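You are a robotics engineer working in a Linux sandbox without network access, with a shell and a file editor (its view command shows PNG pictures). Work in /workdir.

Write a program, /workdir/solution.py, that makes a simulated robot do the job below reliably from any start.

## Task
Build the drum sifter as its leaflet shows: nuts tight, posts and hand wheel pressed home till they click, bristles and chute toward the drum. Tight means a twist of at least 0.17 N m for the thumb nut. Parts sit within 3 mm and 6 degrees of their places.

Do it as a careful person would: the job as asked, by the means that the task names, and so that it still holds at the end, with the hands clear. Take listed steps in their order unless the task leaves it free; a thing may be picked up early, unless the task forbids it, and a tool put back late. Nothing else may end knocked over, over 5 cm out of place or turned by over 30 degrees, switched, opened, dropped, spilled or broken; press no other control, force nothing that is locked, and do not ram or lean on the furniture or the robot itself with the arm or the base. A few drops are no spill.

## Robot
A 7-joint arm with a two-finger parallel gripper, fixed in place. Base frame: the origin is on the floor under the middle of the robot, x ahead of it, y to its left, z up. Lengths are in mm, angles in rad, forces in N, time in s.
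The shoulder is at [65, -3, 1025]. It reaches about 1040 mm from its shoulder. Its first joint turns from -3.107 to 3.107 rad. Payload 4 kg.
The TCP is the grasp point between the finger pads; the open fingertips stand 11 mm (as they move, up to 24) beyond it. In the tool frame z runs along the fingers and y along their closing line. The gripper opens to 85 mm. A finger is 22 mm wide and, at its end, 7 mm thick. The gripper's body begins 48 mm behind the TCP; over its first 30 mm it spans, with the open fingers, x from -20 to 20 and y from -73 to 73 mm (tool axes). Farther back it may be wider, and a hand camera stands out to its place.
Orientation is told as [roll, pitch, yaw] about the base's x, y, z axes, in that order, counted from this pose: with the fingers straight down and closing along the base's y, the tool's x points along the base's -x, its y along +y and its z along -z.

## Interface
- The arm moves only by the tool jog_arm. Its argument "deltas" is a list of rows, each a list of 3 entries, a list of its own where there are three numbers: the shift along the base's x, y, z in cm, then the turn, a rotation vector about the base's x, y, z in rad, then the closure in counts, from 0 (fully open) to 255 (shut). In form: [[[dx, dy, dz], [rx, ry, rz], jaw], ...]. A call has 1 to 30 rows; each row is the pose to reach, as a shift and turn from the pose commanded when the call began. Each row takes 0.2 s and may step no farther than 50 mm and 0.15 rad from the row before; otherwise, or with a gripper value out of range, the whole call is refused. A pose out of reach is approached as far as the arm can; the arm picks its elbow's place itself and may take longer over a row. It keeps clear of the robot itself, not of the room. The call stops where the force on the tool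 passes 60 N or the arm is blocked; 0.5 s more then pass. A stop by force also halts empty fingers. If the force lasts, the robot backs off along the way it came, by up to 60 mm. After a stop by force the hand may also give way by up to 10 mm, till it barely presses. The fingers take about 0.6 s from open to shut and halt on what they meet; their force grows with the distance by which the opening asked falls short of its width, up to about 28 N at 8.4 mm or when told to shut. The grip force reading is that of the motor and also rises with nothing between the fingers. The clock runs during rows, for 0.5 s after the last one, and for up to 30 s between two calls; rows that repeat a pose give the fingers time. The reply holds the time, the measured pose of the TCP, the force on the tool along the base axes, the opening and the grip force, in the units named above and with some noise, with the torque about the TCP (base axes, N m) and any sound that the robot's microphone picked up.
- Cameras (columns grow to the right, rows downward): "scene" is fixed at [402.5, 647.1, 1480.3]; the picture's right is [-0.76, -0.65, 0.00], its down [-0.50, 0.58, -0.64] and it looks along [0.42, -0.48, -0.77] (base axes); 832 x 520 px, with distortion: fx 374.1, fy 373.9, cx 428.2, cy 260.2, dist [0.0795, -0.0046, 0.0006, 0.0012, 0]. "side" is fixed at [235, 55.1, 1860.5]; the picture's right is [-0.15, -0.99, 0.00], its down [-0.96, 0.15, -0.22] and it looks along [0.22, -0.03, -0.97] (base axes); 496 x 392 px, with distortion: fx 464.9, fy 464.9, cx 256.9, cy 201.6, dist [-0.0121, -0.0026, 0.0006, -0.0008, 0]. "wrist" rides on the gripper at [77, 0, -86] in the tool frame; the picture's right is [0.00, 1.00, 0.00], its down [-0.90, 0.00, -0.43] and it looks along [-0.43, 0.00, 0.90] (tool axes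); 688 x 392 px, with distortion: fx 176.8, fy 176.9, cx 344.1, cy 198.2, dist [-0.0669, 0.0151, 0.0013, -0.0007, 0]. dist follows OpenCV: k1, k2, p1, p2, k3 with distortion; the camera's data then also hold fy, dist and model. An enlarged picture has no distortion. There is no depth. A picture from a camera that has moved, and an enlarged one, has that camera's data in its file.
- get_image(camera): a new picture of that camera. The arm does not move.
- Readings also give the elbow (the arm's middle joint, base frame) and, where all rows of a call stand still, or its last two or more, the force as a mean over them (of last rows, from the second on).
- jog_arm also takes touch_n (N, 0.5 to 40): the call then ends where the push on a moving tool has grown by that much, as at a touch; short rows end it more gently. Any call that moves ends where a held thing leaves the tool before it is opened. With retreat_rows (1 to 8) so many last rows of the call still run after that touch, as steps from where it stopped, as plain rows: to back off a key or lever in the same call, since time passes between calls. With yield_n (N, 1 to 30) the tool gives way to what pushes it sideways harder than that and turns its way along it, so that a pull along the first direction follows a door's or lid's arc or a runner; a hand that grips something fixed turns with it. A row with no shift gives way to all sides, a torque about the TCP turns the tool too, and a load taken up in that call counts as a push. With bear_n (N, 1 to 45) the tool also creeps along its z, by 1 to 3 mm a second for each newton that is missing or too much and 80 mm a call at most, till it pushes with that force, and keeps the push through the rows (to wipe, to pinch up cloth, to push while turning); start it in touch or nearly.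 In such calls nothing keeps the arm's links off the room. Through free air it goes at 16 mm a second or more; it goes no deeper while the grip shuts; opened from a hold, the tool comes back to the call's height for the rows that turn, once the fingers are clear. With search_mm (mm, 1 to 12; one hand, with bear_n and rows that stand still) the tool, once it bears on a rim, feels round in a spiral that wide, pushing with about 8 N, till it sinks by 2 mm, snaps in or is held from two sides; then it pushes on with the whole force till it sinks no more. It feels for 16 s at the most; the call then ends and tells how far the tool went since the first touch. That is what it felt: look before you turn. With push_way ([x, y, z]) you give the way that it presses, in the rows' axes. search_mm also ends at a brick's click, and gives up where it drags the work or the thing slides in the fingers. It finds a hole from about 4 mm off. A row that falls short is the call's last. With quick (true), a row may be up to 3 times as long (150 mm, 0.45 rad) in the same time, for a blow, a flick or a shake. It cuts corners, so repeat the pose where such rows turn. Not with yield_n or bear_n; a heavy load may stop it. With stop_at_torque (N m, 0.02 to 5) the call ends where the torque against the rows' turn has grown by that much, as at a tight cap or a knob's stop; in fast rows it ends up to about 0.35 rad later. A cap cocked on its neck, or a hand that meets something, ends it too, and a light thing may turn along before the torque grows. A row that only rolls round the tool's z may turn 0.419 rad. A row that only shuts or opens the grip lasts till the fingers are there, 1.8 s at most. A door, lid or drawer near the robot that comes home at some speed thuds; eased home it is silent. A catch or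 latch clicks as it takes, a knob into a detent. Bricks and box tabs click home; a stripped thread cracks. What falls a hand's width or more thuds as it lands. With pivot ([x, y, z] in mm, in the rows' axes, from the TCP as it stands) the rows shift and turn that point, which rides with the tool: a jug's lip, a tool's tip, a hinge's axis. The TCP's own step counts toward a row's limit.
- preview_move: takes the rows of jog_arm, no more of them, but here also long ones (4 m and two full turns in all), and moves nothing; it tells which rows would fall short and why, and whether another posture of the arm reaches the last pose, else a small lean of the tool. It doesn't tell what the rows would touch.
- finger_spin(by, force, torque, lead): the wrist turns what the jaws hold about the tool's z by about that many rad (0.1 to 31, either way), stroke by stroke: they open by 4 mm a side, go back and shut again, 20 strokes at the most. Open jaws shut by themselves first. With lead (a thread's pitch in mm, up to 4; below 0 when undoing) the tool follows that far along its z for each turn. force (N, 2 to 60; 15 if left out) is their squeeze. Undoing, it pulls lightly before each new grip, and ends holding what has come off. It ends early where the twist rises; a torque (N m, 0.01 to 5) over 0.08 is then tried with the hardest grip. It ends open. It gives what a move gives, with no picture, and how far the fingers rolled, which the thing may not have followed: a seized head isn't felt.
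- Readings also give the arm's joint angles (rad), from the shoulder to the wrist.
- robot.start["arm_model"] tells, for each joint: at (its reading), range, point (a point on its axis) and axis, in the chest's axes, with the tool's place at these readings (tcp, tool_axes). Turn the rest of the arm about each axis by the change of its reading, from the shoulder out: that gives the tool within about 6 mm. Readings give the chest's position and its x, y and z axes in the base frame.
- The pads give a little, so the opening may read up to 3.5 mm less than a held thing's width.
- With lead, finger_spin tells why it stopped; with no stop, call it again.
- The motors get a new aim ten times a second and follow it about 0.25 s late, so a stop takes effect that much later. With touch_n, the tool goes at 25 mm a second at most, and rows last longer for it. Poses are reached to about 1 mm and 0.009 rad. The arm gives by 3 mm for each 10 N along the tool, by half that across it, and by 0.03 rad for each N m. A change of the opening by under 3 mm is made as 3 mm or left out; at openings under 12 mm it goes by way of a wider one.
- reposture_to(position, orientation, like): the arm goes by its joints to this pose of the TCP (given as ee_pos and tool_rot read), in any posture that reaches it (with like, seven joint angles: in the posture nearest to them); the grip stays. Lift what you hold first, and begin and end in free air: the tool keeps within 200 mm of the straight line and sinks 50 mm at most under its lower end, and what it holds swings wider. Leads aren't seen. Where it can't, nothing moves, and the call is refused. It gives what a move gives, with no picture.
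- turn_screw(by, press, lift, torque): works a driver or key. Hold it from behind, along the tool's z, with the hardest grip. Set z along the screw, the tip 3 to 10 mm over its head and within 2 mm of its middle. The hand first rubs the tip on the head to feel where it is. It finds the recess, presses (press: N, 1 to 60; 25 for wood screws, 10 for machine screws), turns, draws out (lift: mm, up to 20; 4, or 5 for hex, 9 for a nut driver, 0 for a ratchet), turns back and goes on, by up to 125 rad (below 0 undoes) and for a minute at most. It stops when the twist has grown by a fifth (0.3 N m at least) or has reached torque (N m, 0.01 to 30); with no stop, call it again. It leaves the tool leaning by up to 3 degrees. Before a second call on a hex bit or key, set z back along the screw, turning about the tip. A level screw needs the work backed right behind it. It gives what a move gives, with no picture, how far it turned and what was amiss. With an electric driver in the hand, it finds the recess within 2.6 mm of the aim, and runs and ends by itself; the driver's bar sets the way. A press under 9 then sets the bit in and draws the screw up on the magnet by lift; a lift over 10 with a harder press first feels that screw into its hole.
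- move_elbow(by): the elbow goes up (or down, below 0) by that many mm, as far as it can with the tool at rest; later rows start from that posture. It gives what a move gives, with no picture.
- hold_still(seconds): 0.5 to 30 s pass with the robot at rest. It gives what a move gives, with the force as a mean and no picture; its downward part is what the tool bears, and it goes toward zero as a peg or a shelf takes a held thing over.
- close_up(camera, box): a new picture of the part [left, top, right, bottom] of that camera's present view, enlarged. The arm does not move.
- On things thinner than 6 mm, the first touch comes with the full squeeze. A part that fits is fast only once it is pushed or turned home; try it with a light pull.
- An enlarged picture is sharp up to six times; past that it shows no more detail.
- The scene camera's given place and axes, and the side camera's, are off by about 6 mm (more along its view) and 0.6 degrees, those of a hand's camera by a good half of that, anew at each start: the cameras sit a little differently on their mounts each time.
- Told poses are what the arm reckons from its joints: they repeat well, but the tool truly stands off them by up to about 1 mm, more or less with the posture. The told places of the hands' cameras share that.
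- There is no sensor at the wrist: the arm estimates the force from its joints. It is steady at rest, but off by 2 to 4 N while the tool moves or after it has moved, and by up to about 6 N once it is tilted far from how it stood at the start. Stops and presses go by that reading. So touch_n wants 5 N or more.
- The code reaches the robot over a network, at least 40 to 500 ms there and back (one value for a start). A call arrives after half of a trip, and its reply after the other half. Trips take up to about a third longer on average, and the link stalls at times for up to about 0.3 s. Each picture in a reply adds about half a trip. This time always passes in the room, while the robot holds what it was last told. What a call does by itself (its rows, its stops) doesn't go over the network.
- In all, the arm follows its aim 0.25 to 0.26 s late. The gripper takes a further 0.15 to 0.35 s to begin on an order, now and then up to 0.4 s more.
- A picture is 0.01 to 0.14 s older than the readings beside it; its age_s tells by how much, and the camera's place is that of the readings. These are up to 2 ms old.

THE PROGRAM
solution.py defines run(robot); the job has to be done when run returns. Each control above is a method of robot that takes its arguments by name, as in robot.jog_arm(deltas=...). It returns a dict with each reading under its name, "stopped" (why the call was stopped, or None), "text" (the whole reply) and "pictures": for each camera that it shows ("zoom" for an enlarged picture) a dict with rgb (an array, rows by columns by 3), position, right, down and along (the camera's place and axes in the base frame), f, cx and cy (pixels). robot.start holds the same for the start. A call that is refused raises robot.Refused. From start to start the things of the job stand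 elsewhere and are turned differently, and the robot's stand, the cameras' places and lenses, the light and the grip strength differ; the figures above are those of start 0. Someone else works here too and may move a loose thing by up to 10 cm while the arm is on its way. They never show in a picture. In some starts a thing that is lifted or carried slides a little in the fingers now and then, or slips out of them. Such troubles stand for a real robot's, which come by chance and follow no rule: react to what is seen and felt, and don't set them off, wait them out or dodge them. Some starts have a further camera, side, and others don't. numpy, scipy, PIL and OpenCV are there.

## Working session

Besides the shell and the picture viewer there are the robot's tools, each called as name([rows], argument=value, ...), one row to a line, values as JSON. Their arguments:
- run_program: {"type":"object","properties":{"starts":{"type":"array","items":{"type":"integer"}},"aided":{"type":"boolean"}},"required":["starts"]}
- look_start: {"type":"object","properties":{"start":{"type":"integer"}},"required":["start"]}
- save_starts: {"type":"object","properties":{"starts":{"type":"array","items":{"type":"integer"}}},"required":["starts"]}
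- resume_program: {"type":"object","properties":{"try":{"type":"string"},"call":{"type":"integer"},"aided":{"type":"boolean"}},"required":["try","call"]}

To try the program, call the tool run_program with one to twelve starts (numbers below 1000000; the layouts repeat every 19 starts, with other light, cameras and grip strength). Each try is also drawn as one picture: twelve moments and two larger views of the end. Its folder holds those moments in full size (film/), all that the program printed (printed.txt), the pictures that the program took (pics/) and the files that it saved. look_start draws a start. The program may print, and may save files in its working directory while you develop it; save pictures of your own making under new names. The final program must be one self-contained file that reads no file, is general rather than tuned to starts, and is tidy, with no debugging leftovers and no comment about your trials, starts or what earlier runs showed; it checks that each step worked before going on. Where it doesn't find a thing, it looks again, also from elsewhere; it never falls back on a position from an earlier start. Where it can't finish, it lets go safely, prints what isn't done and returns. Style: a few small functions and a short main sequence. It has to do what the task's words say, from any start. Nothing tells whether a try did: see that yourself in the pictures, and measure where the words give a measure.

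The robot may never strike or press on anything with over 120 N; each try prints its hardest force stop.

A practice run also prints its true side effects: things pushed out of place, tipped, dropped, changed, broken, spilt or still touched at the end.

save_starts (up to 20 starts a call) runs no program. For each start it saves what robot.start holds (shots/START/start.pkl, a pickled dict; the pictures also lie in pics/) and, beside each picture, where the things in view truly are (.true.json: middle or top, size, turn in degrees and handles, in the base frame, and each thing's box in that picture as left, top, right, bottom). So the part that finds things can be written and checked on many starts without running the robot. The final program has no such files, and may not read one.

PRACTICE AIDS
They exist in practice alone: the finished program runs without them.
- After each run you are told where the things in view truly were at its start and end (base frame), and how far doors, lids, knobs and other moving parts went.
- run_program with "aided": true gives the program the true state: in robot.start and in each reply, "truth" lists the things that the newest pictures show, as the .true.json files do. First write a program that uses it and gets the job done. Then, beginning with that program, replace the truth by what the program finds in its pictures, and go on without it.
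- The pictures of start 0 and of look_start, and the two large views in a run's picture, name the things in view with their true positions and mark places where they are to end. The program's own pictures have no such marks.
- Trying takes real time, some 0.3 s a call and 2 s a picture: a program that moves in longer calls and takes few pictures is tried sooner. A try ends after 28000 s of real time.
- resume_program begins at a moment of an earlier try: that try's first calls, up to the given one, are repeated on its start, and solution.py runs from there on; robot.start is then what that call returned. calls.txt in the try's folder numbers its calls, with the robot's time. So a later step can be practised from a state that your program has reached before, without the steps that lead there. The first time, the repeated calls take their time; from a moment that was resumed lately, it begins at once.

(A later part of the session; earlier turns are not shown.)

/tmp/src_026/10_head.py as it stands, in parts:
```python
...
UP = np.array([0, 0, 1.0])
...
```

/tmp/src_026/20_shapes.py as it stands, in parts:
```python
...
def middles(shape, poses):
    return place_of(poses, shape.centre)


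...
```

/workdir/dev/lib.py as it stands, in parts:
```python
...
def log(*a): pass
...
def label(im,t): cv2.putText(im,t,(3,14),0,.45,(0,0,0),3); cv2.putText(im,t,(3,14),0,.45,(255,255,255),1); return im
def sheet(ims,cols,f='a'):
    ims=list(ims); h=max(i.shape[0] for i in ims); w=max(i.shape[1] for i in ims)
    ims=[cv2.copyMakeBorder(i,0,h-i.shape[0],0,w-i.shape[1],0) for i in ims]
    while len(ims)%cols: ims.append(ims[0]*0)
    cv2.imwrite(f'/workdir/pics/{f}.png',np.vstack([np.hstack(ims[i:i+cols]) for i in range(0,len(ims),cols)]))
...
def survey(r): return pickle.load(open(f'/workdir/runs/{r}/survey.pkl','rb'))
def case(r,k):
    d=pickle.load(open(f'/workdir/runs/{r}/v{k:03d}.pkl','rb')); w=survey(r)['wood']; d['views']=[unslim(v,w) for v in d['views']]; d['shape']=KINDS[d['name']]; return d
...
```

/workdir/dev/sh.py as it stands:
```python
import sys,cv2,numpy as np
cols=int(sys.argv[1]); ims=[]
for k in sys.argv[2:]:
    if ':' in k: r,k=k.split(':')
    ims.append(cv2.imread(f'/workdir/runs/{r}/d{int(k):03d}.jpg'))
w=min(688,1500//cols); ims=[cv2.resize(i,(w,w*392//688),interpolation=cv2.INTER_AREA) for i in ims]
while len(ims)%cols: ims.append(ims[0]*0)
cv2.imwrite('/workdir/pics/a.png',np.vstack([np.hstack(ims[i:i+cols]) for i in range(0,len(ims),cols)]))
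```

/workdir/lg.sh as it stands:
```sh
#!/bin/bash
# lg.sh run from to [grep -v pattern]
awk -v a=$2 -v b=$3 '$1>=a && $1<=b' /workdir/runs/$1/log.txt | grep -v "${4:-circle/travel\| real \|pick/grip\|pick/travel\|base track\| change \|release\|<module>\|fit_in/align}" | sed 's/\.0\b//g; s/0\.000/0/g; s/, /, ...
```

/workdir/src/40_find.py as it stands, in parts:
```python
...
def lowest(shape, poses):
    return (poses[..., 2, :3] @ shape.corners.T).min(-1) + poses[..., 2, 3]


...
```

```bash
cd /workdir; cat src/40_find.py
```

```text
# ---------------------------------------------------------------- finding shapes

RESTS = np.array([turn(), turn(x=pi), turn(x=pi / 2), turn(x=-pi / 2), turn(y=pi / 2), turn(y=-pi / 2)])
FLIPS = product(steps_about('z', 4), RESTS)


def lowest(shape, poses):
    return (poses[..., 2, :3] @ shape.corners.T).min(-1) + poses[..., 2, 3]


def guesses(shape, view, levels):
    """Poses at rest on one of the levels that put a painted point on a pixel of the shape's colour."""
    uv = RANDOM.permutation(np.argwhere(view.spots(shape) ** 2 > RANDOM.random(view.rgb.shape[:2]))[:, ::-1])[:12000]
    n, eye = len(uv), view.camera[:3, 3]
    angles = RANDOM.normal(size=(n, 3)) * [0.3, 0.3, 0] * (RANDOM.random((n, 1)) < 0.2 * shape.tips)
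    T = nudge(np.c_[np.zeros((n, 3)), angles]) @ nudge(np.c_[np.zeros((n, 5)), RANDOM.uniform(-pi, pi, n)])
    T = T @ RESTS[RANDOM.choice(6, n, p=[0.5] + [0.1] * 5) * shape.tips]
    T[:, 2, 3] = RANDOM.choice(levels, n) - lowest(shape, T)
    spots = ((T[:, 2, :3] @ shape.paint_normal.T > shape.least_up) * RANDOM.random((n, len(shape.paint)))).argmax(1)
    points = np.einsum('nij,nj->ni', T[:, :3, :3], shape.paint[spots]) + T[:, :3, 3]
    rays = np.c_[(uv - view.middle) / view.f, np.ones(n)] @ view.camera[:3, :3].T
    points -= eye + rays * ((points[:, 2] - eye[2]) / np.minimum(rays[:, 2], -0.1))[:, None]
    T[:, :2, 3] = -points[:, :2]
    return T[view.bares(shape, T)]


def mean_of(values, shown, chosen):
    return (values * chosen).sum(1) / ((shown * chosen).sum(1) + 2)


def rate(shape, poses, views, blur):
    """How well each of many poses agrees with the pictures: edges along its own, its colour within and not around."""
    if len(poses) > 1500:
        return np.concatenate([rate(shape, half, views, blur) for half in np.array_split(poses, 2)])
    total, weight = np.zeros((2, len(poses)))
    edge, normals, sharp = shape.edge[shape.few], shape.normals[shape.few], shape.sharp[shape.few]
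    points = np.concatenate([edge, edge + shape.tangent[shape.few], edge + 6 * unit(normals.sum(1)), shape.paint])
    points, cuts = np.c_[points, np.ones(len(points))].T.astype('f4'), len(edge) * np.arange(1, 4)
    for view in views:
        near = view.bares(shape, poses)
        if not near.any():
            continue
        M = (inv(view.camera) @ poses[near]).astype('f4')
        eye = -np.einsum('nji,nj->ni', M[:, :3, :3], M[:, :3, 3])
        uv, ahead, around, within = np.split(view.pixels((M[:, :3] @ points).transpose(0, 2, 1)), cuts, 1)
        (cos2, sin2, _, shown), around, within = (
            sample(view.clues(shape, blur), pixels).transpose(2, 0, 1) * np.float32(0.001) for pixels in (uv, around, within))
        a, b, facing = (eye @ n.T > (n * p).sum(1) for n, p in
                        [(normals[:, 0], edge), (normals[:, 1], edge), (shape.paint_normal, shape.paint)])
        dx, dy = (ahead - uv).transpose(2, 0, 1)
        match = np.maximum((cos2 * (dy * dy - dx * dx) - 2 * sin2 * dx * dy) / (dx * dx + dy * dy + 1e-6), -0.2)
        colour = (mean_of(*within[2:], facing & (poses[near, 2, :3] @ shape.paint_normal.T > shape.least_up))
                  - 0.8 * mean_of(*around[2:], (a != b) & shape.painted[shape.few]))
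        total[near] += shown.mean(1) * colour.clip(0) * (mean_of(match, shown, np.where(sharp, a | b, a != b)) + blur / 20)
        weight[near] += shown.mean(1)
    return total / (weight + 1.5)


def distinct(shape, poses, scores, count):
    """The best poses, no two of which look alike."""
    R = poses[:, :3, :3]
    spread = R @ np.cov(shape.edge.T) @ R.transpose(0, 2, 1) / shape.radius
    marks = np.c_[middles(shape, poses), place_of(poses, shape.paint.mean(0)), spread.reshape(-1, 9)]
    order, kept = np.argsort(-scores), []
    while len(order) and len(kept) < count:
        kept.append(order[0])
        order = order[norm(marks[order] - marks[order[0]], axis=1) > shape.radius / 6 + 1]
    return poses[kept]


def climb(shape, poses, views, levels, freedom, frame=np.eye(4)):
    """Shakes the poses, ever less, and keeps what rates better; freedom tells how often along and about a frame's axes."""
    for size in np.geomspace(1, 0.1, 14) * (3 + shape.radius / 6):
        steps = RANDOM.normal(size=(len(poses), 24, 6)) * size * np.repeat([1, 1.5 / shape.radius], 3)
        steps *= RANDOM.random(steps.shape) < freedom
        steps[:, 0] = 0
        motions, centres = about(shift(*-place_of(frame)) @ frame, nudge(steps)), middles(shape, poses)[:, None]
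        motions[..., :3, 3] += centres - (motions[..., :3, :3] @ centres[..., None])[..., 0]
        trials = motions @ poses[:, None]
        low = lowest(shape, trials)
        trials[..., 2, 3] += np.clip(low, min(levels) - 3, max(levels) + 5) - low
        scores = rate(shape, trials.reshape(-1, 4, 4), views, 3 if size > 2.5 else 1.5).reshape(len(poses), -1)
        poses = trials[np.arange(len(poses)), scores.argmax(1)]
    return poses, scores.max(1)


def support(shape, T, views, trust=0.2):
    """From 0 to 1: how far the pictures bear out the edges and, where it isn't taken on trust, the colour."""
    scores, weights = [], []
    for view in views:
        M = inv(view.camera) @ T
        points, uv, normal = outline(shape, view, M)
        facing = 1.5 * (unit(inv(M)[:3, 3] - shape.paint) * shape.paint_normal).sum(1)
        paint = shape.paint[in_sight(shape, view, M, shape.paint, facing * (shape.paint_normal @ T[2, :3] > shape.least_up))]
        if len(points) > 5:
            tint = sample(view.clues(shape, 1.5), view.pixels(apply(M, paint))[None])[..., 2].mean() if len(paint) else 0
            offset, weight = view.steps(uv, normal, 3)
            match = (weight * np.exp(-0.5 * (offset / (0.5 + 0.4 * view.f / norm(middles(shape, M)))) ** 2)).max(1)
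            scores.append(match.mean() * min(trust + tint / 1000, 1))
            weights.append(len(points) / shape.sharp.sum())
    return np.dot(scores, weights) / (sum(weights) + 0.1)


def settle(shape, T, views):
    """The fitted pose and its support; the shape is taken to rest on a face unless the pictures say otherwise."""
    views = [view for view in views if view.shows(middles(shape, inv(view.camera) @ T), shape.radius / 2)]
    free = refine(shape, T, views, [4, 4, 4] + [4 / shape.radius * shape.tips] * 2 + [4 / shape.radius])
    axes = np.concatenate([free[:3, :3].T, -free[:3, :3].T])
    level = about(shift(*middles(shape, free)), swing(axes[axes[:, 2].argmax()], UP)) @ free
    level = refine(shape, level, views, [2, 2, 2, 0, 0, 2 / shape.radius], reaches=(4, 2))
    found = (level, support(shape, level, views)), (free, support(shape, free, views) * (0.98 - 2.5 / shape.radius))
    return max(found, key=lambda f: f[1])


def find(shape, views, levels, allowed):
    """The best of the allowed poses, and its support."""
    poses = np.concatenate([guesses(shape, view, levels) for view in views])
    poses = RANDOM.permutation(poses[allowed(poses)])[:15000]
    if not len(poses):
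        return None, 0
    freedom = [0.6, 0.6, 0.3, 0.3 * shape.tips, 0.3 * shape.tips, 0.6]
    poses, scores = climb(shape, distinct(shape, poses, rate(shape, poses, views, 3), 40), views, levels, freedom)
    flips = about(shift(*shape.paint.mean(0)), FLIPS if shape.tips else FLIPS[::6])
    poses = product(distinct(shape, poses, scores * allowed(poses), 6), flips)
    poses, scores = climb(shape, distinct(shape, poses, rate(shape, poses, views, 3), 24), views, levels, freedom)
    found = [settle(shape, T, views) for T in distinct(shape, poses, scores * allowed(poses), 5)]
    for view in views:
        view.maps.clear()
    return max(((T, score * allowed(T[None])[0]) for T, score in found), key=lambda f: f[1])


def sharpness(shape, T, view):
    """How much better the edges match than they would a little to either side, as they might in any busy picture."""
    points, uv, normal = outline(shape, view, inv(view.camera) @ T)
    if not len(points):
        return 0
    offset, weight = view.steps(uv, normal, 10)
    match = [(weight * np.exp(-0.5 * ((offset - k) / 1.2) ** 2)).max(1).sum() for k in (0, -8, -4, 4, 8)]
    return (match[0] - 0.7 * np.mean(match[1:])) / (len(points) + 20)


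def find_held(shape, T, view, pads, skew):
    """The pose and match of a thing that was at T between the pads; it may have slid, swung, or stayed askew."""
    freedom, play = np.array([0.7, 0, 0.7, 0, 0.7, 0]), 3 if shape is POST else 1
    steps = RANDOM.normal(size=(4000, 6)) * [16, 0, 10, 0, 0.3, 0] * (RANDOM.random((4000, 6)) < freedom)
    poses = about(pads, nudge(steps)) @ T
    poses, scores = climb(shape, distinct(shape, poses, rate(shape, poses, [view], 6), 16), [view], (0, 9999), freedom, pads)
    slides = [shift(x, 0, z) for x in (-7, -3.5, 0, 3.5, 7) for z in range(0, 22, 3)] + [turn(*-0.8 * skew)]
    swings = product([turn(y=a) for a in np.linspace(-0.6, 0.6, 120) * play], [shift(z=z) for z in range(0, 40, 8)])
    swings = about(pads, swings) @ T
    starts = [*about(pads, np.array(slides)) @ T, *distinct(shape, poses, scores, 4),
              *distinct(shape, swings, rate(shape, swings, [view], 3), 6)]
    poses = [refine(shape, T, [view], [1.5, 0.7, 1, 0.01, 0.015, 0.01], pads, (8, 4, 2))] + [
        refine(shape, pose, [view], [3, 0.7, 3, 0.02, 0.05, 0.02], pads, (9, 5, 2)) for pose in starts]
    slips = about(inv(pads), poses @ inv(T))
    doubts = (norm(place_of(slips), axis=1) / 60) ** 2 + (norm(rotvec(slips), axis=1) / play) ** 2
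    found = [(pose, sharpness(shape, pose, view) * odds) for pose, odds in zip(poses, np.r_[1, 0.91 / (1 + doubts[1:])])]
    log_hold(shape, T, view, pads, found)  # dev
    return max(found, key=lambda f: f[1])


def calibrate(base, views, known):
    """The error of the camera's told place, and the base's pose, that suit the views and the known (shape, view, pose)."""
    eyes, fixed = inv([view.told for view in views]), [inv(view.told) @ T for _, view, T in known]

    def place(x):
        return inv(nudge(x[:6])) @ np.array([*eyes @ base @ nudge([*x[6:9], 0, 0, x[9]]), *fixed])
    x = fit([(BASE, view) for view in views] + [sighting[:2] for sighting in known], place,
            [3] * 3 + [0.006] * 3 + [8] * 3 + [0.02], (20, 14, 9, 6, 3, 2))
    return nudge(x[:6]), base @ nudge([*x[6:9], 0, 0, x[9]])
```

```bash
cd /workdir; cat > dev/gu.py <<'E'
from lib import *
import re
ims=[]
for r in sys.argv[1:]:
    L=open(f'/workdir/runs/{r}/log.txt').read().split('\n'); Tb=inv(survey(r)['base']); last=None
    for l in L:
        if '==== PART' in l: name=l.split('PART')[1].split('|')[0]; last=None
        if ' found ' in l and 'pics [' in l and 'base' not in l and not l.endswith('[]') and 'hover' not in l: last=l
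        if 'GAVE UP' in l and last:
            k=eval(last.split('pics')[1]); d=case(r,k[0]); T,s=max(d['found'],key=lambda f:f[1]); sh=d['shape']
            if T is None: T=d['was']
            print(len(ims),r,k,name,'s %.2f'%s,middles(sh,Tb@T).round(),'low %.0f'%lowest(sh,Tb@T),'z',(Tb@T)[:3,2].round(2),'y',(Tb@T)[:3,1].round(2))
            ims.append(label(cv2.resize(cv2.imread(f'/workdir/runs/{r}/d{k[0]:03d}.jpg'),(375,214),interpolation=cv2.INTER_AREA),'                                   #%d'%len(ims)))
sheet(ims,4)
E
cd dev; python3 gu.py 027_start103 027_start104 027_start105 027_start107
```

```text
0 027_start103 [165, 166]  keeper <120.0 0.0 118.0  s 0.46 [107. 100.   6.] low -0 z [ 0.   -0.06  1.  ] y [1.  0.1 0. ]
1 027_start103 [211, 212]  post <-120.0 60.0 18.0  s 0.46 [ 92. 113.   7.] low -0 z [-1.    0.01  0.  ] y [0.01 1.   0.  ]
2 027_start103 [246, 247]  post <-60.0 68.0 18.0  s 0.28 [-110.   44.   72.] low -3 z [ 0. -0.  1.] y [-1.    0.05  0.  ]
3 027_start103 [270, 271]  post <60.0 68.0 18.0  s 0.36 [ 92. 132.   8.] low 1 z [-1.    0.01  0.  ] y [0.01 1.   0.  ]
4 027_start104 [34, 35]  long pan <-36.0 0.0 18.0  s 0.44 [-209.  -91.   23.] low -0 z [-0.06  0.08 -0.99] y [ 0.99  0.11 -0.05]
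5 027_start104 [90, 91]  stand <120.0 0.0 18.0  s 0.45 [146. 117.  40.] low 0 z [0.99 0.12 0.  ] y [-0. -0.  1.]
6 027_start104 [121, 122]  post <-120.0 60.0 18.0  s 0.40 [-73.  51.  76.] low 1 z [-0.06 -0.15  0.99] y [-0.91  0.41  0.01]
7 027_start105 [53, 54]  drum <0.0 0.0 112.0  s 0.21 [-15.  -5. 132.] low 1 z [0.61 0.78 0.15] y [-0.66  0.6  -0.45]
8 027_start105 [125, 126]  nut <-120.0 27.0 130.0  s 0.68 [-86. 123.   8.] low 0 z [-0. -0.  1.] y [ 0.66 -0.75  0.  ]
9 027_start105 [159, 160]  nut <120.0 -27.0 130.0  s 0.77 [-252.  217.   10.] low -2 z [-0.64  0.77  0.  ] y [0.77 0.64 0.  ]
10 027_start105 [189, 190]  nut <120.0 27.0 130.0  s 0.43 [-277. -208.   22.] low 8 z [ 0.4  -0.77 -0.5 ] y [0.92 0.29 0.27]
11 027_start105 [324, 325]  post <-120.0 60.0 18.0  s 0.54 [  -6. -125.    7.] low 0 z [0.84 0.55 0.  ] y [ 0.55 -0.84 -0.  ]
12 027_start105 [371, 372]  post <-120.0 -60.0 18.0  s 0.78 [-121.  -59.   75.] low -0 z [-0. -0.  1.] y [ 0.97 -0.26  0.  ]
13 027_start105 [406, 407]  post <-60.0 68.0 18.0  s 0.61 [  -4. -127.    6.] low -1 z [0.86 0.52 0.  ] y [ 0.52 -0.86  0.  ]
14 027_start105 [450, 451]  post <60.0 68.0 18.0  s 0.49 [-166. -108.    8.] low 1 z [0.58 0.82 0.  ] y [ 0.82 -0.58  0.  ]
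15 027_start107 [126, 127]  keeper <120.0 0.0 118.0  s 0.82 [  8. 118.   6.] low 0 z [-0.  0. -1.] y [ 0.92  0.38 -0.  ]
16 027_start107 [187, 188]  post <60.0 68.0 18.0  s 0.19 [-162.  225.   81.] low 22 z [0.19 0.67 0.72] y [ 0.12  0.71 -0.7 ]
```

View /workdir/pics/a.png

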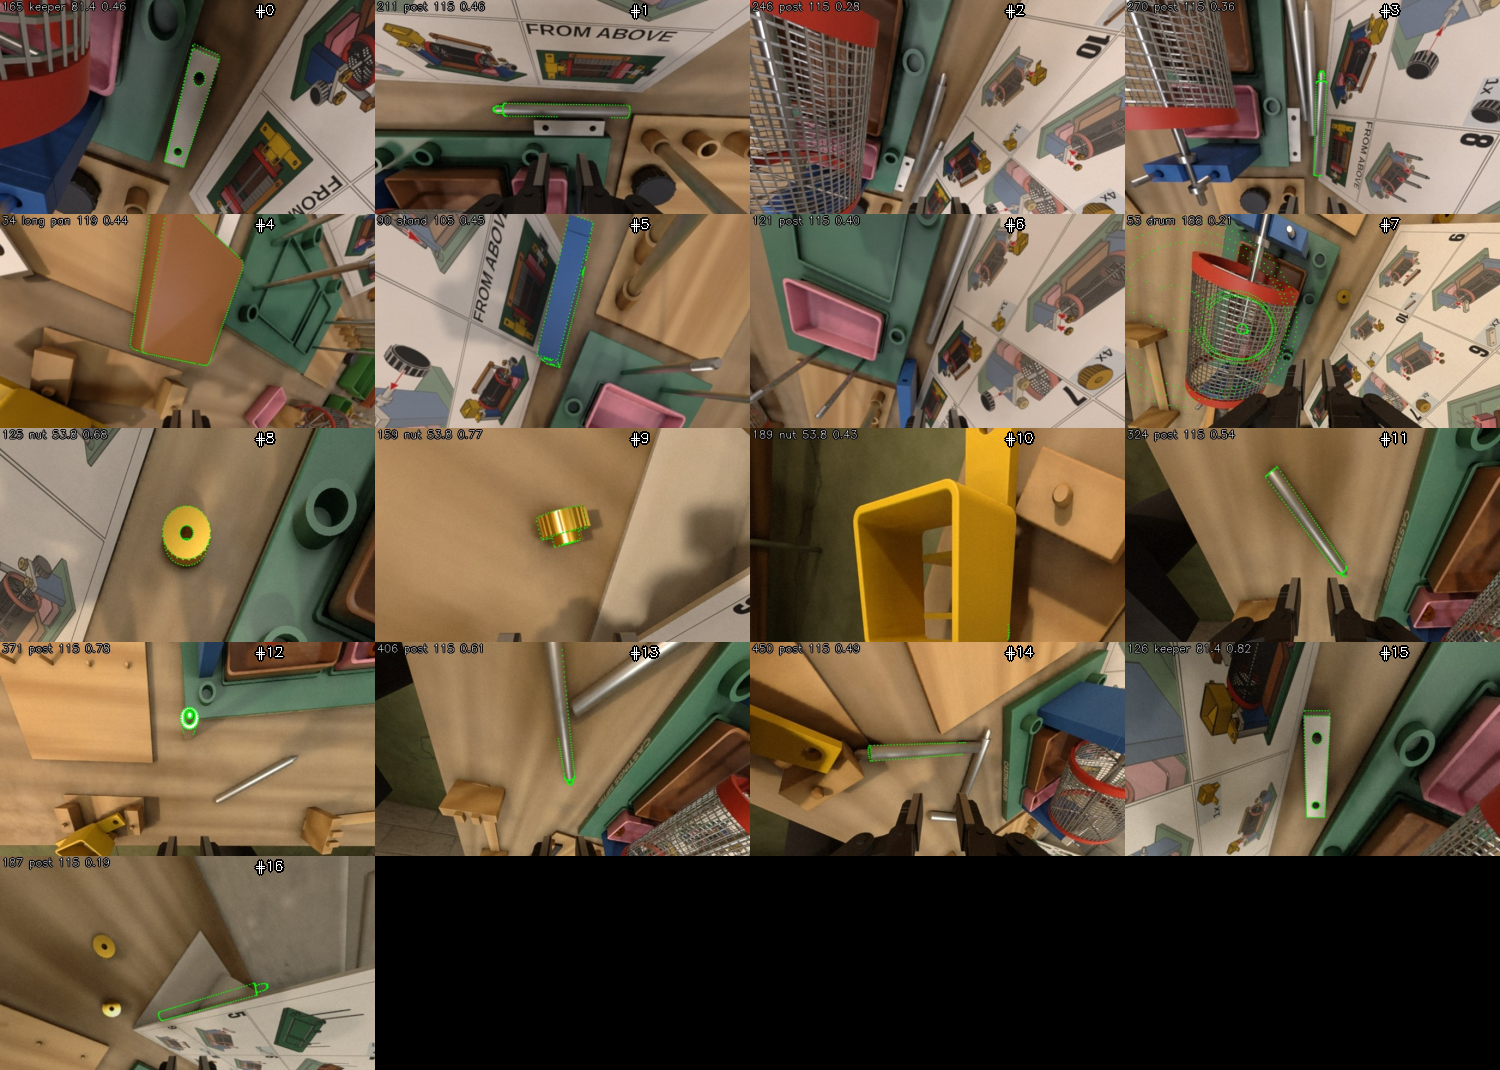

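```bash
cd /workdir; grep -n "PART\|DROP" runs/027_start105/log.txt | cut -c1-90 | tail -12; t=$(grep "DROP post" runs/027_start105/log.txt | head -1 | awk '{print $1}'); ./lg.sh 027_start105 $t $((t+420)) 'circle/travel\| real \|pick/grip\|pick/travel\|base track\| change \|release\|<module>\|fit_in/align\| path \|straighten\|hover\|offset' 175
```

```text
619: 1395 ==== PART nut <120.0 -27.0 130.0 | 0.000 0.000 0.000>
637: 1430 DROP nut 3/22 at [-238.6, 182.9] h 128
730: 1597 ==== PART nut <120.0 27.0 130.0 | 0.000 0.000 0.000>
747: 1624 DROP nut 8/26 at [-318.1, 9.1] h 32.6
919: 2281 ==== PART post <-120.0 60.0 18.0 | 0.000 0.000 0.000>
936: 2313 DROP post 26/30 at [-120.0, 60.0] h 134
1440: 3415 ==== PART post <-120.0 -60.0 18.0 | 0.000 0.000 0.000>
1457: 3446 DROP post 14/28 at [110.8, -104.4] h 46
1698: 3868 ==== PART post <-60.0 68.0 18.0 | 0.000 0.000 0.000>
1714: 3894 DROP post 14/24 at [13.5, -34.1] h 117
1806: 4070 ==== PART post <60.0 68.0 18.0 | 0.000 0.000 0.000>
1822: 4100 DROP post 13/15 at [60.0, 68.0] h 61
 2313   . handle [637.6,-196.7,899.2] F [-0.9,-0.2,-1.2] w 13.7 q [0.4,-0.3,1.3,1] 
 2313 goal 2.49
 2313 DROP post 26/30 at [-120,60] h 134
 2314   . travel/cut [637.4,-196.7,912.1] F [-0.3,0.3,0.5] w 13.7 q [0.4,-0.3,1.3,1] 
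 2321   . travel/cut [634.7,265,988.2] F [-1.6,1.1,-0.2] w 36.4 q [0.4,-0.3,1.6,-0.3] heard: thud
 2323   . cut/grip [634.8,265,988.5] F [-1.7,1.1,-0.3] w 0 q [0.4,-0.3,1.6,-0.3] 
 2323 LOST post <634.2 265.2 739.4 | -0 -0.003 3.140>
 2330   . _dropping/travel [566,264.8,939] F [0.1,0.9,-1.5] w 20.8 q [0.4,-0.4,1.7,-0.3] 
 2334   . _dropping/travel [538.4,345.5,880.9] F [1.2,-1.3,0.1] w 20.8 q [0.7,-0.1,1.7,-0.9] 
 2334 found post 115 [0.37,0.07] <617.1 306 762.9 | -0.452 1.656 0.397> moved [46.9,78.7,-61.2] pics [194,195]
 2341   . _dropping/travel [645.3,357.9,981.6] F [0.1,1.2,0.7] w 20.8 q [0.2,0,1.4,-1] 
 2347   . _dropping/travel [576.5,419.7,945.7] F [0.7,-0.8,2.3] w 20.8 q [0,0.6,1.2,0.4] 
 2353   . _dropping/travel [710.6,217.8,945.3] F [-1.7,3,0.4] w 20.8 q [-0.1,-0.5,1.4,-0.4] 
 2353 found post 260 [0.4,0.4] <616 306.6 764.8 | -0.527 1.646 0.336> moved [-0.7,0.9,-0.5] pics [196,197,198]
 2359   . _dropping/travel [657.7,343.9,851.1] F [-0.4,0.8,0.3] w 20.8 q [0.1,-0.1,1.4,-0.5] 
 2364   . _dropping/travel [638.4,364.7,841.7] F [1.2,-0.7,-0.2] w 20.8 q [0.2,0.4,1.3,0.2] 
 2364 found post 115 [0.36,0.43] <616.3 306.1 764.3 | -0.521 1.636 0.333> moved [0.4,0,-1.2] pics [199,200]
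 2364 plan 1.05e+03 skew 0 w 14 gc 10 lean [20.7,105] q [[-0.4,1.1,0.2,0.8],[-1.6,1.9,2.5,0.9]]
 2364 plan 265 skew 0 w 14 gc 10 lean [20.7,15] q [[-0.4,1.1,0.2,0.8],[-0.6,0.5,2,2]]
 2371   . _dropping/travel [670.2,356.9,859.6] F [0.9,0.5,1.4] w 25.9 q [0.2,0.2,1.2,-0.1] 
 2375   . handle/pick [670.3,357.1,800.3] F [0.5,-0.7,2.1] w 25.9 q [0.2,0.2,1.1,-0.1] 
 2377   . handle/pick [678,352.4,778.2] F [-1.1,0.6,4.7] w 25.9 q [0.2,0.2,1.1,-0.1] 
 2380   . handle [678.3,351.8,811.5] F [0.9,-0.9,-1.2] w 13.7 q [0.2,0.2,1.1,-0.1] 
 2380 goal 242
 2385   . _dropping/travel [414.7,203.9,805.1] F [-1.9,0.9,-0.7] w 13.7 q [-0.4,-0,0.5,1.5] 
 2385 hold 0 0.46/0.43 <0.6 0.3 0.1 | 0 0.002 -0.002> pic 202
 2388   . park/present [415.6,203.4,789.8] F [-0.8,2.3,0.5] w 13.7 q [-0.4,-0,0.5,1.5] 
 2392   . park/advance [415.1,204,770] F [-1,1.9,1.7] w 13.7 q [-0.4,0,0.4,1.5] stopped in row 16 TOUCH
 2392 short 2.56
 2400   . _dropping/travel [414.8,161.2,833.7] F [-0.3,1.9,0.7] w 20.8 q [-0.3,-0.2,0.5,1.5] 
 2406   . _dropping/travel [400.2,160.6,832.5] F [-2.2,1.7,1.2] w 20.8 q [0,-0.9,0.7,0.5] 
 2406 found post 115 [0.39,0.42] <434.3 130.9 747.3 | -1.409 1.066 1.409> moved [-1.1,-2.2,1.2] pics [203,204]
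 2406 plan 76.1 skew 0 w 14 gc 55 lean [30,60] q [[-0.5,1,2.6,1.6],[-1,1.6,-1,0.8]]
 2414   . _dropping/travel [393.5,274,849.9] F [0.3,0.2,-0.9] w 25.6 q [1,-0.3,1.2,-1.9] 
 2418   . handle/pick [392.5,275.9,787.7] F [0.6,0.2,0.4] w 25.6 q [0.9,-0.3,1,-1.9] 
 2421   . handle/pick [396,264.9,766.9] F [0.1,-0.9,0.1] w 25.6 q [0.9,-0.4,1,-1.9] 
 2424   . handle [396.9,265.2,802.4] F [0.7,-1.1,-1.7] w 13.9 q [0.9,-0.3,1.1,-1.9] 
 2424 goal 12.5
 2434   . _dropping/travel [633.3,304.9,937.2] F [-0.4,1.1,3.1] w 13.9 q [0,1.2,1,0.4] 
 2437   . _dropping/travel [615.6,270.1,937.3] F [0,-0.1,3.6] w 13.9 q [0.1,1.6,0.8,0.7] 
 2437 hold 0 0.58/0.53 <1 0.9 0.2 | 0 -0.011 -0.003> pic 207
 2440 hold 0 0.55/0.52 <-0.3 -0.6 -0.2 | -0 -0 0.002> pic 209
 2445   . lay/advance [616.2,269.1,912.3] F [0.4,0.4,4.6] w 13.9 q [0.1,1.6,0.8,0.6] stopped in row 10 TOUCH
 2445 short 16.6
 2463   . lay/feel [616.9,271.2,909.5] F [-1.3,0.3,10.9] w 13.7 q [0.1,1.6,0.8,0.6] went: [0.6,1.6,-2.5]
 2464   . lay/advance [616.3,271.7,909.8] F [-1.2,1.5,4.4] w 13.7 q [0.1,1.6,0.9,0.7] stopped in row 4 TOUCH
 2464 short 14.1
 2482   . lay/feel [614.8,272.3,907.7] F [0.4,0,10.3] w 13.7 q [0.1,1.6,0.9,0.6] went: [-0.9,0.3,-2.1]
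 2484   . lay/advance [614.3,272.1,907.7] F [0.4,-0.2,4] w 13.7 q [0.1,1.6,0.9,0.6] stopped in row 4 TOUCH
 2484 short 12
 2485   . handle/fit_in [615.2,269.7,923.3] F [0.9,1.9,1.3] w 13.7 q [0.1,1.6,0.8,0.7] 
 2485 goal 8.82
 2489   . _dropping/travel [397.4,214.2,912.7] F [1.5,2.5,2.3] w 13.7 q [-0.1,1.2,1.2,0.4] 
 2489 hold 9 0.35/0.45 <-2.4 0 -4 | -0.002 -0.011 0.003> pic 210
 2492   . fit_in/present [399.7,214.3,893] F [-0.7,0,2.7] w 13.7 q [-0.1,1.2,1.2,0.3] 
 2492 goal 11.5
 2496   . _dropping/travel [617.6,268.3,934.8] F [-0.5,0.7,1.9] w 13.7 q [0.1,1.5,0.8,0.8] 
 2496 hold 0 0.51/0.49 <-0.2 0.7 0.2 | 0.001 0.002 -0.003> pic 212
 2499 hold 0 0.49/0.48 <0.8 -0.2 -1.1 | -0 -0.007 0.001> pic 214
 2505   . lay/advance [618.6,268.4,908] F [0.9,0.8,4] w 13.7 q [0.1,1.6,0.8,0.7] stopped in row 10 TOUCH
 2505 short 16.2
 2522   . lay/feel [619.9,269.4,905.9] F [-1,1.1,9.9] w 13.7 q [0.1,1.6,0.8,0.7] went: [1,0.8,-2]
 2524   . lay/advance [620,268.7,905.6] F [0.2,1.4,3.6] w 13.7 q [0.1,1.6,0.8,0.7] stopped in row 4 TOUCH
 2524 short 13.8
 2542   . lay/feel [618.7,269,903.8] F [1.3,1.2,10.8] w 13.7 q [0.1,1.6,0.8,0.6] went: [-1.1,0.5,-2.2]
 2543   . lay/advance [618.7,269.2,904] F [-0.2,1.9,3.5] w 13.7 q [0.1,1.6,0.8,0.7] stopped in row 4 TOUCH
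 2543 short 12.2
 2546   . handle/fit_in [618.6,267.5,919.3] F [-0.1,1.2,2.4] w 13.7 q [0.1,1.6,0.8,0.7] 
 2546 goal 8.55
 2550   . _dropping/travel [399.8,211.7,908.1] F [0,0.3,3.3] w 13.7 q [-0.1,1.2,1.2,0.4] 
 2550 hold 17 0.40/0.47 <-3.7 -0.3 -2.4 | -0.003 0.003 0.005> pic 215
 2552   . fit_in/present [400.5,213.6,889.1] F [0.5,0.9,4.5] w 13.7 q [-0.1,1.2,1.1,0.3] 
 2552 goal 14.7
 2557   . _dropping/travel [618.4,264.5,930.4] F [0.2,2.1,3.7] w 13.7 q [0,2,0.7,0.5] 
 2557 hold 0 0.44/0.42 <-0.4 0.5 0.5 | -0 0.005 0> pic 217
 2560 hold 0 0.50/0.46 <-0 -0.2 0.2 | 0.003 0.003 -0.004> pic 219
 2565   . lay/advance [618.4,264,903.5] F [-1.1,0.6,3.9] w 13.7 q [-0,2.1,0.8,0.4] stopped in row 10 TOUCH
 2565 short 16.2
 2582   . lay/feel [619.2,265.3,901.5] F [-0.8,2,11] w 13.7 q [-0,2.1,0.8,0.4] went: [0.6,1.3,-1.8]
 2584   . lay/advance [618.5,265.1,901.8] F [0.2,2,5.8] w 13.7 q [-0,2.1,0.8,0.4] stopped in row 4 TOUCH
 2584 short 14.5
 2602   . lay/feel [618.6,265.3,899.5] F [0.8,2.5,10.9] w 13.7 q [-0,2.2,0.8,0.4] went: [-0.8,0.3,-2.1]
 2603   . lay/advance [617.6,264.8,899.7] F [-0.6,2.7,4.8] w 13.7 q [-0,2.1,0.8,0.4] stopped in row 4 TOUCH
 2603 short 12.4
 2605   . handle/fit_in [616.8,263.4,914.6] F [-0.3,3.2,1.4] w 13.7 q [-0,2.1,0.7,0.5] 
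 2605 goal 9
 2609   . _dropping/travel [399,212.7,904.4] F [0.4,1,1.9] w 13.7 q [0,1.2,1.1,0.4] 
 2609 hold 0 0.55/0.50 <-3.1 -0.4 -1.8 | -0.002 0.005 0.004> pic 220
 2612   . fit_in/present [399.7,213.7,886.2] F [0.1,0.2,4.1] w 13.7 q [0,1.2,1.1,0.3] 
 2612 goal 8.57
 2614   . _dropping/travel [399.9,213.5,899.9] F [-0.7,-0.6,1.4] w 13.7 q [0,1.2,1.1,0.4] 
 2614 hold 0 0.54/0.50 <-0.1 0.2 -0.1 | -0.001 0.001 0.001> pic 221
 2616   . park/present [400,213.2,885.8] F [-1.1,0,2.9] w 13.7 q [0,1.2,1.1,0.3] 
 2621   . park/advance [399.7,212.8,865.9] F [-0.3,1.5,4] w 13.7 q [0,1.2,1.1,0.3] stopped in row 17 TOUCH
 2621 short 3.37
 2628   . _dropping/travel [349.5,169.6,935.2] F [0.5,0.5,0] w 20.8 q [0.1,0.7,1.1,-0.1] 
 2634   . _dropping/travel [347.3,145.4,923.9] F [-1.7,3.3,-0.4] w 20.8 q [0.2,-0.6,1.1,0.5] 
 2634 found post 115 [0.65,0.7] <414.9 204.3 739.3 | 0 -0 2.664> moved [-0.2,-0.5,-0.4] pics [222,223]
 2634 plan 2.04 skew 0 w 14 gc 0 lean [0,0] q [[0,0.7,0.2,1.9],[-0,1.3,0.7,1]]
 2640   . _dropping/travel [414.7,204.2,938.9] F [0.4,0.9,-0.7] w 25.6 q [0.2,-0.1,1,-0.1] 
 2644   . handle/pick [414.3,203.7,879.4] F [-0.2,1.8,0.9] w 25.6 q [0.2,-0.1,0.8,-0.1] 
 2646   . handle/pick [414.5,204.4,854.4] F [-0.1,1.2,0.2] w 25.6 q [0.2,-0.1,0.7,-0.1] 
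 2650   . handle [414.4,204.1,889.7] F [-0.3,0.6,-0.8] w 13.7 q [0.2,-0.1,0.8,-0.1] 
 2650 goal 2.31
 2654   . _dropping/travel [634.9,264.8,915.3] F [-0.3,0.8,-1.8] w 13.7 q [0.3,-0.2,1.4,-0.3] 
 2658   . _dropping/travel [584.4,144.3,1008.8] F [1.2,1.7,-0.7] w 13.7 q [0.3,-0.2,1.4,-0.2] 
 2663   . _dropping/travel [512.6,234.9,977.3] F [0,-0.1,0.6] w 13.7 q [0.2,0.5,1.2,0.2] 
 2663 found base 226 [0.1,0.07] <658.6 284.9 737.4 | -0 0 0.941> moved [84.3,140.2,-2] pics [226,227]
 2667   . _dropping/travel [510.7,236,1012.1] F [0.4,0.7,-0.4] w 13.7 q [0.3,0.4,1.2,-0.1] 
 2672   . _dropping/travel [554.3,17.3,1002.1] F [-1.7,3.2,1.1] w 13.7 q [0.3,-0.7,1.3,-0.1] 
 2676   . _dropping/travel [381.8,116.5,992.3] F [-1.4,1.9,0] w 13.7 q [0.1,-0.6,0.6,-0.1] 
 2676 found base 260 [0.11,0.09] <546.2 175.7 732.7 | -0 -0 -1.594> moved [-28.1,30.9,-6.7] pics [228,229,230]
 2682   . _dropping/travel [502,72.9,981.4] F [-1.3,2.9,2.2] w 13.7 q [0.2,-0.8,0.6,0.2] 
 2687   . _dropping/travel [490.9,191.9,985.9] F [-0.4,0.6,1.3] w 13.7 q [0.1,0.6,0.8,0.1] 
 2687 found base 226 [0.14,0.08] <549.1 124.8 738.7 | -0 0 -1.958> moved [-25.2,-20,-0.6] pics [231,232]
 2687 goal 3.27
 2694   . _dropping/travel [632.2,269.2,915] F [0.2,7.5,1] w 13.9 q [0.2,-0.1,1.4,-0.4] 
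 2694 hold 46 0.12/0.20 <3.2 -0.2 -3.6 | -0.019 -0.364 -0.003> pic 234
 2694 goal 1.8
 2700   . _dropping/travel [410.1,202.7,883.1] F [0.1,0.8,0.3] w 13.7 q [0.5,0.3,0.6,-1.4] 
 2700 hold 43 0.18/0.23 <15.9 1.2 13.6 | 0.006 -0.160 0.020> pic 235
 2700 goal 3.19
 2706   . _dropping/travel [389,221,886.1] F [0.4,0.2,2.8] w 13.7 q [0.2,0.7,0.7,-2] 
 2706 hold 0 0.27/0.25 <-0.3 0.2 -0.4 | 0.001 -0.002 0.001> pic 236
 2708   . align/present [389.2,220.6,871.2] F [0.9,-0.7,0.2] w 13.7 q [0.2,0.7,0.6,-2.1] 
 2708 goal 1.01e+03
 2708 goal 3.04
 2710   . _dropping/travel [389.1,220.9,885.8] F [-0.5,-0.4,-0.1] w 13.7 q [0.2,0.7,0.7,-2] 
 2710 hold 0 0.28/0.25 <0.2 0.2 -0.2 | -0.007 -0.003 -0.003> pic 237
 2713   . park/present [389.8,220.4,871.5] F [-1.4,0.1,0.1] w 13.7 q [0.2,0.7,0.6,-2.1] 
 2718   . park/advance [389.4,220.7,843.1] F [-0.3,-0.6,1.8] w 13.7 q [0.3,0.8,0.6,-2.2] 
 2718 short -4.8
 2724   . _dropping/travel [305.2,251.1,883.3] F [-0.3,-0.2,0] w 20.8 q [0,0.4,0.7,-1.7] 
 2730   . _dropping/travel [489.4,212.2,927.1] F [-2.3,3.6,0.8] w 20.8 q [0.2,-0.8,1.3,-1.7] 
 2730 found post 115 [0.31,0.07] <498.1 152.8 754.1 | -1.364 -0.935 0.667> moved [18.6,-13.8,-55.6] pics [238,239]
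```

```bash
cd /workdir; grep "found base\|PART\|DROP\|force stop\|passed\|hardest" runs/027_start105/log.txt | sed 's/0\.000/0/g' | cut -c1-130 | awk '$1<2700' | head -60
```

```text
  137 found base pads [0.3] <552.8 252.3 974.3 | 2.421 0.915 -0.050> moved  pics [0]
  137 ==== PART long pan <-36.0 0.0 18.0 | 0 0 0>
  196 DROP long pan 6/33 at [-50.6, -160.3] h 69
  233 found base track [0.49] <574.6 145.4 740.2 | -0.001 -0 -1.573> moved [0.2, 0.4, 0.8] pics [7]
  246 found base track [0.5] <574.6 145.3 740.1 | -0.001 -0 -1.573> moved [-0.0, -0.1, 0.8] pics [10]
  263 ==== PART short pan <70.0 0.0 18.0 | 0 0 0>
  297 DROP short pan 18/32 at [4.5, 21.6] h 92.3
  359 found base track [0.49] <574.3 145.0 739.7 | 0.002 0.001 -1.576> moved [-0.3, -0.3, 0.4] pics [25]
  362 found base track [0.49] <574.8 144.8 739.8 | 0.001 0.001 -1.577> moved [0.5, -0.4, 0.4] pics [27]
  381 ==== PART stand <120.0 0.0 18.0 | 0 0 0>
  407 DROP stand 22/24 at [120.0, 0.0] h 169
  425 ==== PART stand <-120.0 0.0 18.0 | 0 0 0>
  455 DROP stand 14/16 at [-120.0, -0.0] h 169
  472 ==== PART drum <0.0 0.0 112.0 | 0 0 0>
  504 DROP drum 16/19 at [12.0, 0.0] h 121
  751 ==== PART keeper <120.0 0.0 118.0 | 0 0 0>
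  782 DROP keeper 23/31 at [85.6, -95.6] h 146
  852 found base track [0.41] <574.5 144.7 740.0 | -0 0.001 -1.573> moved [-0.3, -0.1, 0.7] pics [66]
  855 found base track [0.44] <574.4 144.7 739.4 | 0 0.001 -1.571> moved [-0.1, -0.1, -0.0] pics [68]
  892 ==== PART keeper <-120.0 0.0 118.0 | 0 0 0>
  922 DROP keeper 3/19 at [-388.8, -92.9] h 35.2
  985 found base track [0.48] <574.5 144.9 739.0 | 0 0.001 -1.572> moved [0.1, 0.2, -0.4] pics [83]
  988 found base track [0.47] <574.5 144.7 739.0 | 0 0.001 -1.571> moved [0.1, -0.2, -0.4] pics [85]
 1006 ==== PART nut <-120.0 -27.0 130.0 | 0 0 0>
 1032 DROP nut 5/16 at [-135.9, -181.7] h 40.5
 1066 found base track [0.42] <573.6 144.9 739.3 | 0 0.002 -1.577> moved [-0.8, 0.1, -0.0] pics [95]
 1069 found base track [0.4] <574.3 144.7 739.0 | 0.001 0.001 -1.576> moved [0.7, -0.3, -0.4] pics [97]
 1267 ==== PART nut <-120.0 27.0 130.0 | 0 0 0>
 1395 ==== PART nut <120.0 -27.0 130.0 | 0 0 0>
 1430 DROP nut 3/22 at [-238.6, 182.9] h 128
 1597 ==== PART nut <120.0 27.0 130.0 | 0 0 0>
 1624 DROP nut 8/26 at [-318.1, 9.1] h 32.6
 1732 found base track [0.26] <575.8 142.3 739.7 | 0 0 -1.573> moved [1.5, -2.5, 0.3] pics [176]
 1734 found base track [0.26] <576.0 145.0 739.2 | -0 0 -1.571> moved [1.7, 0.2, -0.2] pics [178]
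 2281 ==== PART post <-120.0 60.0 18.0 | 0 0 0>
 2313 DROP post 26/30 at [-120.0, 60.0] h 134
 2437 found base track [0.15] <574.6 143.8 739.2 | 0 0 -1.578> moved [0.3, -1.0, -0.1] pics [206]
 2440 found base track [0.17] <575.1 143.9 739.6 | 0 -0 -1.579> moved [0.8, -0.8, 0.2] pics [208]
 2496 found base track [0.13] <574.4 144.1 739.2 | -0 -0 -1.581> moved [0.1, -0.6, -0.2] pics [211]
 2499 found base track [0.12] <574.5 145.1 739.2 | -0 0 -1.574> moved [0.2, 0.4, -0.2] pics [213]
 2557 found base track [0.1] <573.7 143.9 739.3 | 0 0 -1.576> moved [-0.6, -0.9, -0.1] pics [216]
 2560 found base track [0.06] <573.8 144.5 739.3 | 0 -0 -1.574> moved [-0.6, -0.2, -0.0] pics [218]
 2654 found base track [0.22] <576.5 144.5 739.2 | 0 -0 -1.578> moved [2.1, -0.2, -0.2] pics [225]
 2663 found base 226 [0.1, 0.07] <658.6 284.9 737.4 | -0 0 0.941> moved [84.3, 140.2, -2.0] pics [226, 227]
 2676 found base 260 [0.11, 0.09] <546.2 175.7 732.7 | -0 -0 -1.594> moved [-28.1, 30.9, -6.7] pics [228, 229, 230]
 2687 found base 226 [0.14, 0.08] <549.1 124.8 738.7 | -0 0 -1.958> moved [-25.2, -20.0, -0.6] pics [231, 232]
 2694 found base track [0.22] <576.4 143.7 739.3 | -0 -0 -1.581> moved [2.1, -1.1, -0.1] pics [233]
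```

```bash
cd /workdir; ./lg.sh 027_start105 1730 2281 'circle/travel\| real \|pick/grip\|pick/travel\|base track\| change \|release\|<module>\|fit_in/align\| path \|straighten\|hover\|offset\|sweep\|_dropping' 200 | head -40; python3 dev/sh.py 3 027_start105:97 176 206 225 226 229
```

```text
 1732 hold 11 0.26/0.37 <-2 0.5 3.8 | -0.005 -0.017 -0.001> pic 177
 1734 hold 0 0.41/0.38 <0.3 -0.5 0.4 | 0.001 0.002 -0> pic 179
 1740   . lay/advance [600.9,25.3,909.5] F [0.5,-0.1,0.3] w 22.8 q [-0.1,0.1,1.1,1.7] stopped in row 11 TOUCH
 1740 short 6.21
 1764   . fit_in/screw [601.6,26.1,906.5] F [0.5,0.3,0.8] w 0 q [0.3,-0.2,1.1,-0.1] fingers rolled: 5.236 strokes: 2 stopped: the grip shut on nothing
 1766   . screw/grip [601.6,26.1,906.5] F [0.6,0.4,1] w 32.9 q [0.3,-0.2,1.1,-0.1] 
 1768   . fit_in/screw [600.5,25.2,898.7] F [0.3,1.2,0] w 32.9 q [0.3,-0.2,1.1,-0.1] 
 1839   . fit_in/screw [595.5,12.7,900.7] F [-0.9,0.9,-1] w 12.8 q [0.9,-0.6,1.2,-3] fingers rolled: 15.708 strokes: 8
 1840   . screw/grip [595.5,12.6,900.7] F [-0.9,0.9,-1.1] w 32.9 q [0.9,-0.6,1.2,-3] 
 1842   . screw/raise_elbow [595.5,12.7,900.4] F [0.2,0.7,-0.5] w 32.9 q [0.8,-0.6,1.2,-3] out of reach,approached as far as the arm can: row 1
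 1844   . fit_in/screw [600.5,25.7,899.8] F [1.3,0.4,0.8] w 33.1 q [0.9,-0.6,1.2,-3] 
 1914   . fit_in/screw [596.1,12.8,901.1] F [-1.6,1.5,-0.2] w 12.8 q [0.8,-0.6,1.2,-3] fingers rolled: 15.708 strokes: 6
 1916   . screw/grip [596.1,12.8,901.1] F [-1.5,1.5,-0.2] w 32.9 q [0.8,-0.6,1.2,-3] 
 1917   . screw/raise_elbow [596.1,12.5,900.7] F [-2.3,1.5,-0.3] w 32.9 q [0.8,-0.5,1.2,-3] out of reach,approached as far as the arm can: row 1
 1919   . fit_in/screw [600.1,25.2,899.6] F [0.5,0.9,0.1] w 32.9 q [0.8,-0.6,1.2,-3] 
 1969   . fit_in/screw [595.1,13.2,900.2] F [0.1,1.8,0.3] w 12.8 q [0.7,-0.5,1.2,-2.6] fingers rolled: 5.585 strokes: 6 stopped: it turns too hard,or the strokes slip,at about 0.11 N m
 1970   . screw/grip [595.1,13.2,900.2] F [0.1,1.8,0.2] w 32.9 q [0.7,-0.5,1.2,-2.6] 
 1972   . screw/raise_elbow [595.4,13,900.5] F [-0.4,-0.5,-0.3] w 32.9 q [0.4,-0.3,1.1,-2.7] out of reach,approached as far as the arm can: row 1
 1974   . fit_in/screw [600.4,25.7,898.5] F [0,0.2,-0.7] w 32.9 q [0.4,-0.3,1.1,-2.8] 
 2034   . fit_in/screw [594.9,12.6,899.5] F [-1,1.8,-1.3] w 32.9 q [0.4,-0.3,1.1,-1.8] fingers rolled: 8.482 strokes: 5
 2036   . screw/grip [594.9,12.6,899.5] F [-1,1.8,-1.2] w 32.9 q [0.4,-0.3,1.1,-1.8] 
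 2037   . screw/raise_elbow [595,12.5,899.7] F [0,1.2,-0.3] w 32.9 q [0.2,-0.2,1.1,-1.9] out of reach,approached as far as the arm can: row 1
 2039   . fit_in/screw [600.6,25.8,898.8] F [-0.9,-0.4,-0.2] w 32.9 q [0.2,-0.2,1.1,-1.9] 
 2042   . fit_in/screw [600.6,25.5,899.1] F [-0.9,-0.4,-0.2] w 0 q [0.2,-0.2,1.1,-1.9] fingers rolled: 0 strokes: 0 stopped: the jaws are shut,and hold nothing
 2043   . screw/grip [600.6,25.6,899.1] F [-0.9,-0.4,-0.1] w 32.9 q [0.2,-0.2,1.1,-1.9] 
 2044   . fit_in/screw [601,24.7,898.9] F [-0.4,-0.4,-0.3] w 32.9 q [0.2,-0.2,1.1,-1.9] 
 2047   . fit_in/screw [601.2,25.2,899.3] F [-0.6,-0.5,-0.2] w 0 q [0.2,-0.2,1.1,-1.9] fingers rolled: 0 strokes: 0 stopped: the jaws are shut,and hold nothing
 2049   . screw/grip [601.2,25.1,899.3] F [-0.6,-0.5,-0.3] w 32.9 q [0.2,-0.2,1.1,-1.9] 
 2050   . fit_in/screw [601.2,25.2,899.3] F [-0.5,-0.5,-0.4] w 32.9 q [0.2,-0.2,1.1,-1.9] 
 2060 found nut 53.8 [0.1,0.05] <588.5 35 876.3 | 1.026 1.316 -1.026> moved [-10.3,3.1,-0.5] pics [180,181]
 2074 found nut 260 [0.14,0.07] <596.8 58.1 771.3 | 2.027 0.366 -2.027> moved [-11,30.9,-105.5] pics [182,183,184]
 2083 found nut 53.8 [0.14,0.05] <594.5 81.3 872 | 1.252 -1.181 1.252> moved [-5.8,49.2,-4.9] pics [185,186]
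 2161 found nut None [0.18] <346.3 464.3 750.5 | 1.816 0.663 -1.816> moved [-260.2,434.9,-126.3] pics []
 2176 found nut 53.8 [0.22,0.12] <347.9 406.2 766.4 | -1.474 1.013 1.474> moved [4.7,-46.3,15.9] pics [187,188]
 2264 found nut None [0.17] <322.7 460.1 774.7 | -0.528 1.919 -1.919> moved [-14,-5.8,24.2] pics []
 2281 found nut 53.8 [0.43,0.13] <372.8 425.3 764.7 | 2.420 0.185 -1.299> moved [40.5,-31.3,-13.7] pics [189,190]
 2281 GAVE UP
 2281 ==== PART post <-120 60 18 | 0 0 0>
```

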